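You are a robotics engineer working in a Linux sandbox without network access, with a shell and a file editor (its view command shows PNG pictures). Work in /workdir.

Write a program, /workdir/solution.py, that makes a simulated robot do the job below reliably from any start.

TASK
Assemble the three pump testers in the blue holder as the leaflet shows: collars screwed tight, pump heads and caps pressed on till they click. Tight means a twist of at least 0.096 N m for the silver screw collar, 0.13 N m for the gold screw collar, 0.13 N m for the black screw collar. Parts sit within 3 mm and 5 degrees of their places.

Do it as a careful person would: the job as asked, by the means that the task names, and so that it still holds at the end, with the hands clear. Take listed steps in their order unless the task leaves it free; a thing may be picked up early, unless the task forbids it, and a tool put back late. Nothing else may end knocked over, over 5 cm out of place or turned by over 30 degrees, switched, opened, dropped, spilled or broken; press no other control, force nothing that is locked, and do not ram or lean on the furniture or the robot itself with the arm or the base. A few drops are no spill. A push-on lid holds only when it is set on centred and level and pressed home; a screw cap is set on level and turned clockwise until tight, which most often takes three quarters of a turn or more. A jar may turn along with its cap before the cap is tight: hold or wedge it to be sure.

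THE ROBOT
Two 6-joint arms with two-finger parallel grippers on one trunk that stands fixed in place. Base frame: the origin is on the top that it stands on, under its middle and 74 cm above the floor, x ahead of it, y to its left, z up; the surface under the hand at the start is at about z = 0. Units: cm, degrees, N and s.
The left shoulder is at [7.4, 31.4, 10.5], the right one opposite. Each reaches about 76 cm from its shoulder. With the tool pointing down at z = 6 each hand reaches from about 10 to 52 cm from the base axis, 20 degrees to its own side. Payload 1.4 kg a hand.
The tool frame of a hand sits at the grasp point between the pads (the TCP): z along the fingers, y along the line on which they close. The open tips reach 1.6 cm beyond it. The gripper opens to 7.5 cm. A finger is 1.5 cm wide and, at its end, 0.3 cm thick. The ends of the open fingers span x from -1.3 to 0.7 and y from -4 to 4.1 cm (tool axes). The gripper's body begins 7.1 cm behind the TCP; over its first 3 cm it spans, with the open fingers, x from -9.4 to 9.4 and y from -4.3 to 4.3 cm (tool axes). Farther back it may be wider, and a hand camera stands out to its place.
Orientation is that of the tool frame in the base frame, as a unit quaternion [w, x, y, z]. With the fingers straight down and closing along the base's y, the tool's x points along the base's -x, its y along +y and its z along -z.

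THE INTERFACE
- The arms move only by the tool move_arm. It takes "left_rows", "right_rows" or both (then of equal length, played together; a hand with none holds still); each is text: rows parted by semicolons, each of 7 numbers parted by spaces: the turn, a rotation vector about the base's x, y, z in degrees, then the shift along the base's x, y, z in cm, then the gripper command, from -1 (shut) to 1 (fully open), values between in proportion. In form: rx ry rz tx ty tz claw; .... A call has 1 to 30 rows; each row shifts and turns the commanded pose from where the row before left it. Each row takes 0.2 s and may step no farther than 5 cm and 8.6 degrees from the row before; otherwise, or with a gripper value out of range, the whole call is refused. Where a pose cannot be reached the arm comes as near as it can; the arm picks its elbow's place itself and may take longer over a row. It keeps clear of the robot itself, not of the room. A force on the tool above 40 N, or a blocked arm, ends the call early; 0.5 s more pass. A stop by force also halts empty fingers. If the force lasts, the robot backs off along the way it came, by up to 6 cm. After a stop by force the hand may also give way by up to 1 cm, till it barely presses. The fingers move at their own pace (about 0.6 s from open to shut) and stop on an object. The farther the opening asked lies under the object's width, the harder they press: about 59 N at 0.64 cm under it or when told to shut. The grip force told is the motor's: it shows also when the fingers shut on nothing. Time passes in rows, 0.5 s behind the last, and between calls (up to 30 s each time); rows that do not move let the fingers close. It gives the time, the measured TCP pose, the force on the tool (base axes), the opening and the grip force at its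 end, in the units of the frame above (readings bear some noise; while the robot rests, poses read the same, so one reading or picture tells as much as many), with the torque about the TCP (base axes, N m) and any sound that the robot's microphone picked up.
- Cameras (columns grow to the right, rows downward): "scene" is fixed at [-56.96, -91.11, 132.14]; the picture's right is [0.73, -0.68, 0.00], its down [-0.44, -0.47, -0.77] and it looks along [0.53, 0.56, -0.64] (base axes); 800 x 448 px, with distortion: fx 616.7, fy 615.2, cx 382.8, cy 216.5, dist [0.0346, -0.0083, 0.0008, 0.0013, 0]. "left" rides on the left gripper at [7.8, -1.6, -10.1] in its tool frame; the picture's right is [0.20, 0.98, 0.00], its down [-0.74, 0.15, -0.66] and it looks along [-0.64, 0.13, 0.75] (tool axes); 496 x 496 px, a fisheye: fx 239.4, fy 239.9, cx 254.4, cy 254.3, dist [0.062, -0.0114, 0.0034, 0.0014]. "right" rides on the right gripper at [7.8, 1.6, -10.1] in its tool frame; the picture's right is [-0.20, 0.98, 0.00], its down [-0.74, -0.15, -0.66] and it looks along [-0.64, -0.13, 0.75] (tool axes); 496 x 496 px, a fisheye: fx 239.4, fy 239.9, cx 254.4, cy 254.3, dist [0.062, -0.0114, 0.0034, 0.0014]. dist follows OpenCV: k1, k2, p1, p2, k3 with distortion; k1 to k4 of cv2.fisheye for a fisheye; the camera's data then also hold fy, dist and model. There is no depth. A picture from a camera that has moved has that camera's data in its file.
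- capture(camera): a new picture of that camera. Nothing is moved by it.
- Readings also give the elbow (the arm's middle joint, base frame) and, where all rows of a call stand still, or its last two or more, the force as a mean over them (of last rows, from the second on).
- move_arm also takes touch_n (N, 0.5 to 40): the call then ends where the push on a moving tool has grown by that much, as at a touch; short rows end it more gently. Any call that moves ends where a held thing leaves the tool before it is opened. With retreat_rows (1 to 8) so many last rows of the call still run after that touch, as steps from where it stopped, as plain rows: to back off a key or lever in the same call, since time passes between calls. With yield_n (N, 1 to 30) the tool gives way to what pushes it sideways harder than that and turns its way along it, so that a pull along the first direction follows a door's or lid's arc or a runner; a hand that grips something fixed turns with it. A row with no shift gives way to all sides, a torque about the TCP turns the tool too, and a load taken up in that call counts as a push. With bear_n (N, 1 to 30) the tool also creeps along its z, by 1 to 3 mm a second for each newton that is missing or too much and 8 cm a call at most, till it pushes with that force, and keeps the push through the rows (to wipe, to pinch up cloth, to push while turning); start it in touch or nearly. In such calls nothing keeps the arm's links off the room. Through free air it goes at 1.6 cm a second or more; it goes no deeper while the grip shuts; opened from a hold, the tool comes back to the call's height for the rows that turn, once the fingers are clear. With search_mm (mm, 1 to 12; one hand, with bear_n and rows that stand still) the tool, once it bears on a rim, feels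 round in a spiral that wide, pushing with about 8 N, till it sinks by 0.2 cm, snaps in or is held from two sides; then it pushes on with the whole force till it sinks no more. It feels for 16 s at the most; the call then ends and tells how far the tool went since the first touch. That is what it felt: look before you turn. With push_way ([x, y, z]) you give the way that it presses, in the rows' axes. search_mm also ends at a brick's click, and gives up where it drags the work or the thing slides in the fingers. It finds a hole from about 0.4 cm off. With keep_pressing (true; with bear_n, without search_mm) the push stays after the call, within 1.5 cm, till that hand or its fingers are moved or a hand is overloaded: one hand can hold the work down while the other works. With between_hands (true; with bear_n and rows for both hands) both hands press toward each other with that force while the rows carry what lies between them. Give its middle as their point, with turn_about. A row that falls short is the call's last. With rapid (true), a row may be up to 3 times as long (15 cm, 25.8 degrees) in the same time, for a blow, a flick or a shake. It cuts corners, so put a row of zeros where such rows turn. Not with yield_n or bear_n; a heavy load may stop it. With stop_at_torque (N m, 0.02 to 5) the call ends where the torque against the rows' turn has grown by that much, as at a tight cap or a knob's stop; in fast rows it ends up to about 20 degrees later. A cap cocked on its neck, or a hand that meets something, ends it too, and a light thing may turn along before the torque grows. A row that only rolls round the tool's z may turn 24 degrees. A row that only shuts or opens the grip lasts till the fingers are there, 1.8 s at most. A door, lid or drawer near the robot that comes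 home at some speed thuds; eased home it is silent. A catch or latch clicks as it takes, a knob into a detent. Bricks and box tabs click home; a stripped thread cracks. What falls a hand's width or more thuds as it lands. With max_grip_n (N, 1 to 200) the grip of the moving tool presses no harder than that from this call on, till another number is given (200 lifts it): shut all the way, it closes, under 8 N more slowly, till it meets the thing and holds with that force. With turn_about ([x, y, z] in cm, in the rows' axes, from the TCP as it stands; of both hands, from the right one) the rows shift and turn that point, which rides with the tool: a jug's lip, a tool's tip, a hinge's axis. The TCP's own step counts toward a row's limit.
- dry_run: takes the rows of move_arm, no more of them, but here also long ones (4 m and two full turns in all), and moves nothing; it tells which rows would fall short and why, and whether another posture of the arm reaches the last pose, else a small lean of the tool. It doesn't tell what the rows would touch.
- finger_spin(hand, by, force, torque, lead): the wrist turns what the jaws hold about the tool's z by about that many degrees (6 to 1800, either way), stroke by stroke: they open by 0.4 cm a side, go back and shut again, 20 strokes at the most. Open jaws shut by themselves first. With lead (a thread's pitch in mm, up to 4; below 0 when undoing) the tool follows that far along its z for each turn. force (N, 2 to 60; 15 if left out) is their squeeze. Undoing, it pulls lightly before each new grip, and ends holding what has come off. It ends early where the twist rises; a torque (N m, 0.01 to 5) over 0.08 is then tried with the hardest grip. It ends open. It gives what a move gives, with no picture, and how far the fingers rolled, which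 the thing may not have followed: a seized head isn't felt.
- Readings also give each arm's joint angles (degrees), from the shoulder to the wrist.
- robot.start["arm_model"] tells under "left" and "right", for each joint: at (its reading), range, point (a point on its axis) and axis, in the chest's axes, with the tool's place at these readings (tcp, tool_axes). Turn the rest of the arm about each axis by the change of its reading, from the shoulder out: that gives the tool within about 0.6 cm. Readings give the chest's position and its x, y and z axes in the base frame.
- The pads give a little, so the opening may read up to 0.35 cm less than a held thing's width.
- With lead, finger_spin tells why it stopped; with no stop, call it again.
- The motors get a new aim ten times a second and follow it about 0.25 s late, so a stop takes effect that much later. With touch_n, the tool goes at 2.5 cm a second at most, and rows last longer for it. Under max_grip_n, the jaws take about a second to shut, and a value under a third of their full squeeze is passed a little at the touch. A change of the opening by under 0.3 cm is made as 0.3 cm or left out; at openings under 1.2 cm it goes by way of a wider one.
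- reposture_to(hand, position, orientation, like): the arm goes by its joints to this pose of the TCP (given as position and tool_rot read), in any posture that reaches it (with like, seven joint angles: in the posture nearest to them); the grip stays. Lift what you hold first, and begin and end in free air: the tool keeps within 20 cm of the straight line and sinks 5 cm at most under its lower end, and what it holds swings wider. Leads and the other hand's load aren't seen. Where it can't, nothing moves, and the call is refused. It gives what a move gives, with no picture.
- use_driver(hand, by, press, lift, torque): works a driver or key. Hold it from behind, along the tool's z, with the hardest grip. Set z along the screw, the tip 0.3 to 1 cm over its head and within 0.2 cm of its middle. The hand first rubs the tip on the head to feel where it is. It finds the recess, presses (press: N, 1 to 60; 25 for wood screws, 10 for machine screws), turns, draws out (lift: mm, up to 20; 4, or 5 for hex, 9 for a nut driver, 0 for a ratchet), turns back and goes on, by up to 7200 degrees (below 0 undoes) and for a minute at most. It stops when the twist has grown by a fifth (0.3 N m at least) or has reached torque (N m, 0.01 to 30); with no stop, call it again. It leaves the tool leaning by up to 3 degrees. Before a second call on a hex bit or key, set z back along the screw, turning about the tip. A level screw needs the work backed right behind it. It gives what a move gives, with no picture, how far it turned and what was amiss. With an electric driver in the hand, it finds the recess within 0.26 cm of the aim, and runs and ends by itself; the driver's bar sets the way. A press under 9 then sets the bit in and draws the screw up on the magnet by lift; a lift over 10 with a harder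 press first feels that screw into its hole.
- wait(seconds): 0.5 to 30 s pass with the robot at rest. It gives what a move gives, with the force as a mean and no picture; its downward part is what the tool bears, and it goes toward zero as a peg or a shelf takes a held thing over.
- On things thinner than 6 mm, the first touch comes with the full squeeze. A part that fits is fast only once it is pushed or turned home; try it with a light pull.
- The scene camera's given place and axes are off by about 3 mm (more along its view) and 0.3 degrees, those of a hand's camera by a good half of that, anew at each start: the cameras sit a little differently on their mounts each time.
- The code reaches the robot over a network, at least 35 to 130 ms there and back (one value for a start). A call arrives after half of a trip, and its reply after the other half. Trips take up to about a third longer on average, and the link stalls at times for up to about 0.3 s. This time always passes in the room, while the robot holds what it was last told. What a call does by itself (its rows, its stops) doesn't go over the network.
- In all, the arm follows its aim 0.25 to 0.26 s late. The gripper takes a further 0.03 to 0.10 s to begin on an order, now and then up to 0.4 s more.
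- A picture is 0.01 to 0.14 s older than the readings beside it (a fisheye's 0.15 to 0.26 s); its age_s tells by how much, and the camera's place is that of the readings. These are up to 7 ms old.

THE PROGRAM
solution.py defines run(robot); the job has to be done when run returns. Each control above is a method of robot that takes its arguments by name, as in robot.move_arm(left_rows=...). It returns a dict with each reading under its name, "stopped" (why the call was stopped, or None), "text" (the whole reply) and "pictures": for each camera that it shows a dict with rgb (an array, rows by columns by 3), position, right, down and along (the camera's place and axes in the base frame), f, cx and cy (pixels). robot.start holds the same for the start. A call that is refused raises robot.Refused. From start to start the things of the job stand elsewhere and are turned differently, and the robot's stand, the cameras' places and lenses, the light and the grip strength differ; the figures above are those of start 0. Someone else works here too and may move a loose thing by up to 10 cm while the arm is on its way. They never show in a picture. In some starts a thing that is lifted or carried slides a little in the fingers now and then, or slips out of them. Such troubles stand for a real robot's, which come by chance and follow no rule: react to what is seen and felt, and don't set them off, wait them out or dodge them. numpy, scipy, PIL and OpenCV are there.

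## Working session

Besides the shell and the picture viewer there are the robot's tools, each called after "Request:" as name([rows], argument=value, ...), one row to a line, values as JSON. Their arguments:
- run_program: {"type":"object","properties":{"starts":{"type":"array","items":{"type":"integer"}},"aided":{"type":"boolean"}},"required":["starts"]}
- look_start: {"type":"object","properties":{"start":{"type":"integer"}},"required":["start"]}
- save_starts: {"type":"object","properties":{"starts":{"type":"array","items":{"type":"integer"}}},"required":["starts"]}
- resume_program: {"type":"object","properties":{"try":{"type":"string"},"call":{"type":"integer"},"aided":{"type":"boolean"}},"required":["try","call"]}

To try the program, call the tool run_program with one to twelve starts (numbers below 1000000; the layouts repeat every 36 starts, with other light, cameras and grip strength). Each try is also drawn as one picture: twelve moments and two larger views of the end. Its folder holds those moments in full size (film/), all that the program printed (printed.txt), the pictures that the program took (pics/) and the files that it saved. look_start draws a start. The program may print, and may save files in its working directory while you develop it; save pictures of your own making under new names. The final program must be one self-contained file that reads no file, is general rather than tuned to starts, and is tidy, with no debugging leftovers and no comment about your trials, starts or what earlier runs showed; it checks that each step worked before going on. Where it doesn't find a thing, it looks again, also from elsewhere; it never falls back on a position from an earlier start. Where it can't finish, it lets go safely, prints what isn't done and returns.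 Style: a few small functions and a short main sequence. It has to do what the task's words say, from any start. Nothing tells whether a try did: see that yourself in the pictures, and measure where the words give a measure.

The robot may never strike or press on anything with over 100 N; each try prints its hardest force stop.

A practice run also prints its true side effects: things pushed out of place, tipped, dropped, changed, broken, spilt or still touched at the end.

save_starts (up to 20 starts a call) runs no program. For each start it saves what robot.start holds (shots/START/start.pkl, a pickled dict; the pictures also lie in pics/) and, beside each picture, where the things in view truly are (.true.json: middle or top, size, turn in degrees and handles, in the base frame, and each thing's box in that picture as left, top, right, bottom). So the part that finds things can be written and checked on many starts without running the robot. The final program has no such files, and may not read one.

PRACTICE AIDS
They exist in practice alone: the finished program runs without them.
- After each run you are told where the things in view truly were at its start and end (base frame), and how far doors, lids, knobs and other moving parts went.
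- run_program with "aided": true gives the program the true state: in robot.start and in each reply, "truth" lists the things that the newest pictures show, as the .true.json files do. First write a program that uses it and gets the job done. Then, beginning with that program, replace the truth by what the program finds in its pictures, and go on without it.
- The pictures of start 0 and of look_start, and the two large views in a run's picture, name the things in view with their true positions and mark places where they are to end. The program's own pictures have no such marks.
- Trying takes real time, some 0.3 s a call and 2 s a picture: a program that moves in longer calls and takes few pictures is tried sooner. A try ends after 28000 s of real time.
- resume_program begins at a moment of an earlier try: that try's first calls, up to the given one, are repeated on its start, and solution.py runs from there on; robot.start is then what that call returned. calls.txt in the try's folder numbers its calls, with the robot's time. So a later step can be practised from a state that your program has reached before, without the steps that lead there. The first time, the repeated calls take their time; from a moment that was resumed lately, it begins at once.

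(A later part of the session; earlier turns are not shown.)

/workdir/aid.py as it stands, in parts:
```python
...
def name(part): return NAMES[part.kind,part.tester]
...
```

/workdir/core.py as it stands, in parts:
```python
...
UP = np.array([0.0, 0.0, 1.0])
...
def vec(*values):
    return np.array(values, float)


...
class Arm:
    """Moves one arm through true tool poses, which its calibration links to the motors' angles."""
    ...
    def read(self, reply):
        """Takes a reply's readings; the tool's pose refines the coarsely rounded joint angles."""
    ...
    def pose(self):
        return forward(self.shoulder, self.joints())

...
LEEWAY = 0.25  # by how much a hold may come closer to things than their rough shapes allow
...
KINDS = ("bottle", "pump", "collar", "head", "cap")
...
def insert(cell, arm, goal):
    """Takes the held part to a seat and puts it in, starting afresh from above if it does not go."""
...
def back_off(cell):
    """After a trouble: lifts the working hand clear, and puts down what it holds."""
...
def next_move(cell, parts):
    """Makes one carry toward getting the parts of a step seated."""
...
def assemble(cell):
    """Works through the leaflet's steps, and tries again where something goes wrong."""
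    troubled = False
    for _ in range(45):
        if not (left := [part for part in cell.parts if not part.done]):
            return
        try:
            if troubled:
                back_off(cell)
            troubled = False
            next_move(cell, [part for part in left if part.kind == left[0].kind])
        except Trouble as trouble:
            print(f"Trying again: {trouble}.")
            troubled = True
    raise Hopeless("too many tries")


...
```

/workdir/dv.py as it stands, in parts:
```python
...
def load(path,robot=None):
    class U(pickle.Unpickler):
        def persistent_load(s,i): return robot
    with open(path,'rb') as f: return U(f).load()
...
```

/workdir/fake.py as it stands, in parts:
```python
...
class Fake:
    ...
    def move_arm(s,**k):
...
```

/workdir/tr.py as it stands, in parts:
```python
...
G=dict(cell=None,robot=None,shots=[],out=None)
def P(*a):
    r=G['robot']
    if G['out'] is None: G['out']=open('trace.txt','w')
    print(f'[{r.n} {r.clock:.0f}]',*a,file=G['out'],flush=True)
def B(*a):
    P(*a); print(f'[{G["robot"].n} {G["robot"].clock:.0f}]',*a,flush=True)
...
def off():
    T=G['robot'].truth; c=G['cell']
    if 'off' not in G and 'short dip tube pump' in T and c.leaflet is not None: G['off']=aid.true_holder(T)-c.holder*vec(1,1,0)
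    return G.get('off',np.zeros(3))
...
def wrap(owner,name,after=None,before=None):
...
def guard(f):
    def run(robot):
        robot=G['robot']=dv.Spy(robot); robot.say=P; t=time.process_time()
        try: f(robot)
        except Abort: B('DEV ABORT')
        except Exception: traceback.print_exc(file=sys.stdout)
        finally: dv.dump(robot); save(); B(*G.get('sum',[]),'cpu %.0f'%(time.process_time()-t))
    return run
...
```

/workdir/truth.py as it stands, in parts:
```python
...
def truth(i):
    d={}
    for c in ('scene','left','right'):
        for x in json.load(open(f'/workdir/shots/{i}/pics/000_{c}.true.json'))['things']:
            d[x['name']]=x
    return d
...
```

View /workdir/v/b.png

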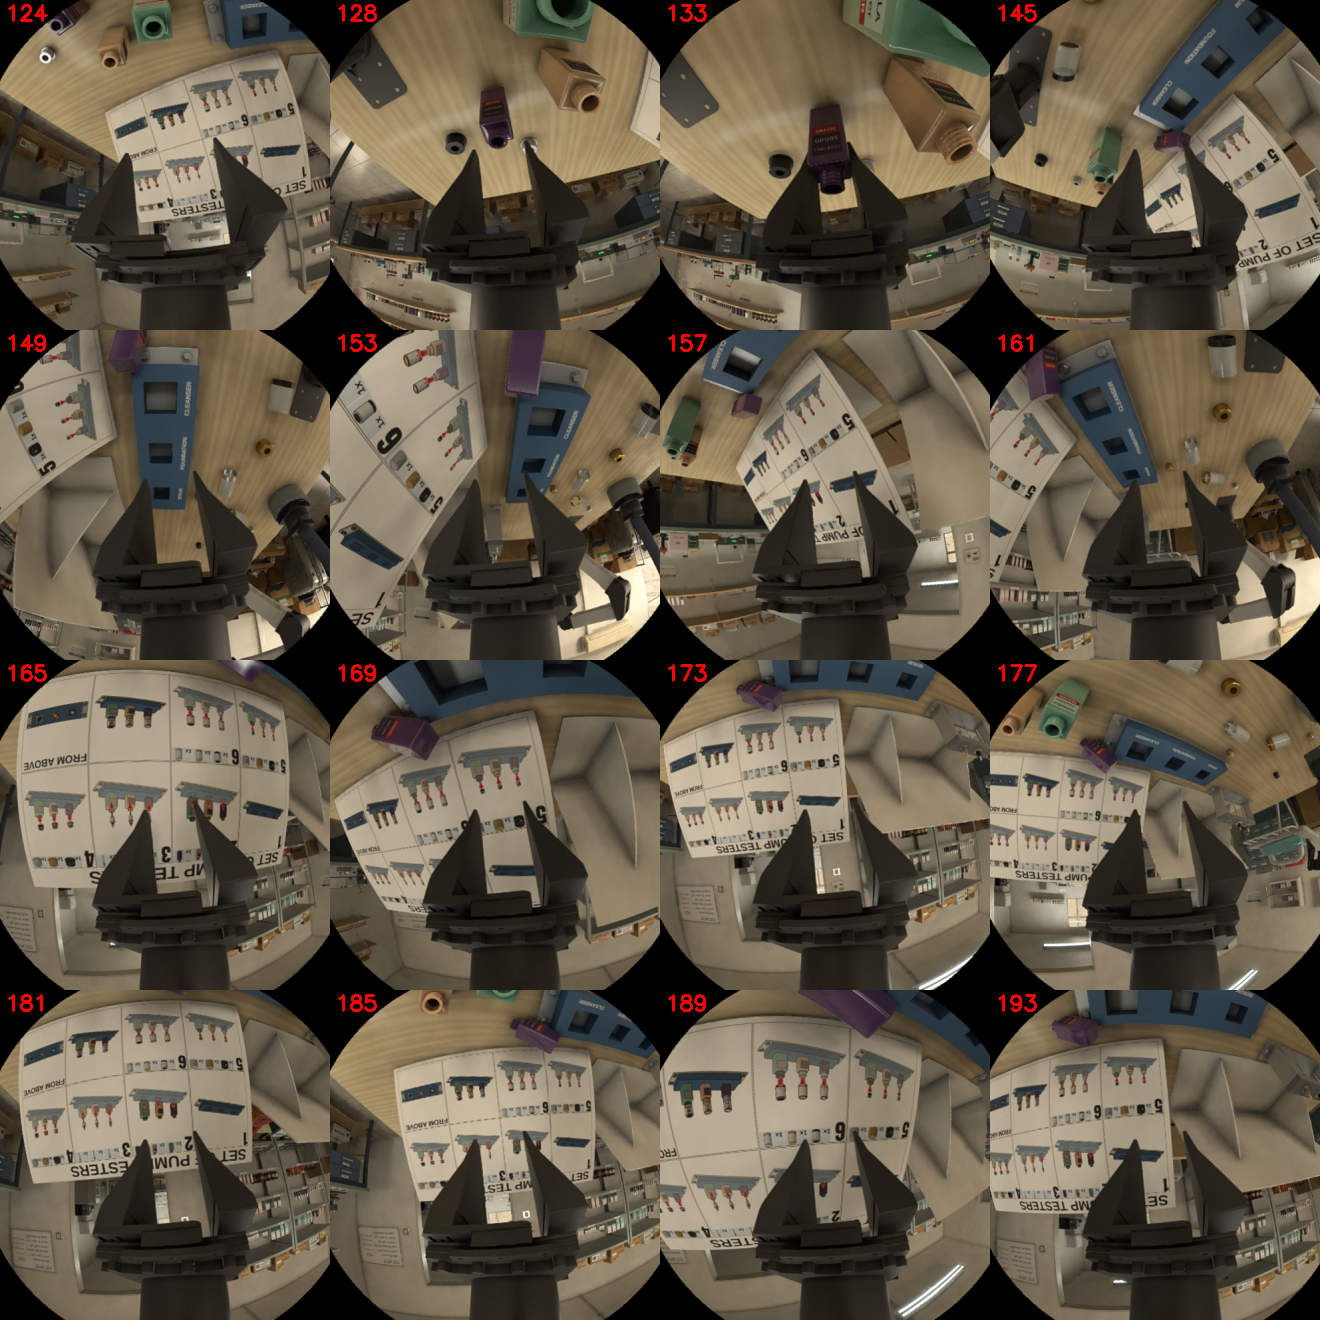

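```bash
cd /workdir && python3 - <<'EOF'
import pickle
L=pickle.load(open('runs/043_start1020/log.pkl','rb'))
T={}
for x in L:
    t=x['r'].get('truth')
    if t:
        for y in (t['things'] if isinstance(t,dict) else t): T[y['name']]=y
for k in ('serum tester bottle','silver rimmed cap','short dip tube pump'): print(T[k])
for x in L[130:142]: print(x['n'],x['name'],str(x['args'])[:200])
EOF
cat seg.py; for s in 1011 1022 1025; do head -5 runs/042_start$s/printed.txt | cut -c1-120; done
```

```text
{'name': 'serum tester bottle', 'centre': [31.7, -3.5, 4.7], 'size': [3.0, 3.0, 8.2], 'yaw': -90.0, 'tilt': 0, 'foot_top_z': [0.6, 8.8]}
{'name': 'silver rimmed cap', 'centre': [18.4, -5.0, 1.4], 'size': [2.9, 2.9, 5.0], 'yaw': 95.0, 'tilt': 90, 'foot_top_z': [0.0, 2.9]}
{'name': 'short dip tube pump', 'centre': [38.0, 13.0, 8.5], 'size': [1.7, 1.7, 9.9], 'yaw': -90.0, 'tilt': 0, 'foot_top_z': [3.5, 13.4]}
131 move_arm {'right_rows': '0.1853 1.2961 -0.4249 -0.0483 -0.0339 0.2129 0.1200;-0.1643 -2.7803 1.0347 0.0402 0.2011 -0.4842 0.1200;0.1652 2.8120 -1.0460 -0.0405 -0.2035 0.4898 0.1200;-0.1273 -2.3712 0.8753 0.033
132 move_arm {'right_rows': '0.0000 0.0000 0.0000 0.0000 0.0000 0.0000 -1.0000;0.0000 0.0000 0.0000 0.0000 0.0000 0.0000 -1.0000;0.0000 0.0000 0.0000 0.0000 0.0000 0.0000 -1.0000;0.0000 0.0000 0.0000 0.0000 0.0000
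133 wait {'seconds': 0.5}
134 capture {'camera': 'right'}
135 move_arm {'right_rows': '0.0155 1.2351 -0.4627 -0.0126 -0.0966 1.0774 -1.0000;-0.1222 -2.5085 0.9347 0.0388 0.1813 0.3691 -1.0000;0.0859 2.4794 -0.9419 -0.0413 -0.1758 1.3191 -1.0000;-0.1228 -2.5072 0.9361 0.0
136 dry_run {'right_rows': '0.1586 -0.3393 2.5023 0.3154 0.4029 0.2544 -1.0000;-0.2925 -0.2881 2.2551 0.3025 0.2757 0.6578 -1.0000;-0.2965 -0.2882 2.2557 0.2836 0.2942 0.6572 -1.0000;-0.6053 -0.5781 4.5129 0.5076
137 move_arm {'right_rows': '-0.4718 -0.9358 7.3348 0.9401 1.0158 1.6623 -1.0000;-0.9913 -0.9388 7.3137 0.7709 1.0760 2.1189 -1.0000;-1.0357 -0.9531 7.3058 0.5405 1.2218 2.0870 -1.0000;-1.0816 -0.9783 7.2958 0.293
138 wait {'seconds': 0.5}
139 capture {'camera': 'right'}
140 move_arm {'right_rows': '0.0000 0.0000 0.0000 0.0000 0.0000 0.0000 -1.0000;0.0000 0.0000 0.0000 0.0000 0.0000 0.0000 -1.0000;0.0000 0.0000 0.0000 0.0000 0.0000 0.0000 -1.0000;0.0000 0.0000 0.0000 0.0000 0.0000
141 move_arm {'right_rows': '-1.7150 0.3924 -0.4630 -0.0260 0.0873 -1.1836 -1.0000;3.3766 -0.7982 0.9330 0.0718 -0.1693 0.0216 -1.0000;-3.7319 0.8798 -1.0278 -0.0758 0.1842 -0.8851 -1.0000;3.7739 -0.8912 1.0402 0.
142 wait {'seconds': 0.5}
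import sys,re
run,name=sys.argv[1],sys.argv[2]
pat=sys.argv[3] if len(sys.argv)>3 else 'PICK|HOLD|GAUGE|PECK|COAX|INSERTED|DONE|SLID|Trying|lean|fit |PRESS|grip pick|lower touch'
on=False
for l in open(f'runs/{run}/trace.txt'):
    if 'PICK' in l: on=f'PICK {name}' in l
    if on and re.search(pat,l): print(re.sub(r' +',' ',l.replace(name,'')).rstrip()[:170])
Trying again: the cleanser bottle slipped out of the fingers.
Trying again: the cleanser cap does not click.
Trying again: the foundation cap does not go in.
Trying again: the foundation cap does not click.
All three testers are assembled.
Trying again: the serum bottle slipped out of the fingers.
Trying again: the cleanser collar is not where it was.
All three testers are assembled.
Trying again: the serum bottle slipped out of the fingers.
Stopping: the serum bottle is not to be found.
Not done: serum bottle, serum pump, foundation pump, cleanser pump, serum collar, foundation collar, cleanser collar, se
```

```bash
cd /workdir && cat > drop.py <<'EOF'
"""dev harness: lets go of parts in mid-carry, to practise the recovery"""
import sys,numpy as np,core,tr,aid
from core import *
from tr import G,P,B
S=dict(kinds=('bottle',),upto='bottle',count={},rng=None,most=1,eps=[])
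CALL=Arm.call
def call(arm,aims,options):
    part=arm.part
    names=[f.f_code.co_name for f in frames()]
    if part and part.kind in S['kinds'] and S['count'].get(str(part),0)<S['most'] and 'carry' in names and 'travel' in names and 'park' not in names and 'insert' in names and len(aims)>3:
        if S['rng'] is None: S['rng']=np.random.default_rng(int(abs(G['cell'].holder[1])*1e6))
        S['count'][str(part)]=S['count'].get(str(part),0)+1
        k=int(S['rng'].integers(0,len(aims)-2))
        steps,rows=arm.rows(aims[:k+3],0); key=arm.name+'_rows'; R=[r.split() for r in rows[key].split(';')]
        for r in R[k:]: r[6]='%.3f'%min(2*(arm.width+0.9)/7.5-1,1)
        arm.read(arm.robot.move_arm(**{key:';'.join(' '.join(r) for r in R)})); arm.aim=aims[k+2]
        CALL(arm,[arm.aim]*5,{})
        P(f'DROP {part} row {k}/{len(aims)} from {arm.pose()[0]} w {arm.width}')
        S['eps'].append([str(part),G['robot'].clock,None])
        return True
    return CALL(arm,aims,options)
def frames():
    f=sys._getframe(1)
    while f: yield f; f=f.f_back
Arm.call=call
def state(part):
    x=G['robot'].truth.get(aid.name(part))
    return f"true {np.array(x['centre'])-tr.off()} tilt {x['tilt']} yaw {x['yaw']} z {x['foot_top_z']}"+(' OLD' if x['n']<G['robot'].n-1 else '') if x else ''
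def assemble(cell):
    G['most']=60
    for kind in KINDS[:KINDS.index(S['upto'])+1]:
        troubled,n=False,0
        while left:=[p for p in cell.parts if p.kind==kind and not p.done and p.tester not in S.setdefault('out',[])]:
            try:
                if troubled: core.back_off(cell)
                troubled=False
                core.next_move(cell,left)
                if not any(p.fell and not p.done for p in left): n=0
            except Trouble as t:
                P(f'Trying again: {t}.'); troubled=True; n+=1
                if n<9: continue
                give_up(cell,left,'too many'); n=0
            except Hopeless as t: give_up(cell,left,t); n=0; troubled=True
    for p in cell.parts:
        if str(p) in S['count']: B(p,'OK' if p.done else 'FAILED',state(p) if not p.done else '')
def give_up(cell,left,why):
    part=next((p for p in left if p.fell),left[0]); S['out'].append(part.tester); cell.unknown_height=0; cell.leeway=LEEWAY
    B('GIVE UP',part,why,state(part))
    cell.parts=[p for p in cell.parts]
    for p in cell.parts:
        if p.tester is part.tester and p.p is None: p.p,p.R=vec(90,90,0),np.eye(3)
core.assemble=assemble
tr.wrap(core,'search',after=lambda c,r,cell,part:P('FOUNDAS',part,part.middle,part.R[:,2],state(part)))
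EOF
cat > solution.py <<'EOF'
import sys;sys.path.insert(0,'/workdir')
import core,tr,drop
run=tr.guard(core.run)
EOF
python3 -c "import solution"
```

```text
(no output)
```

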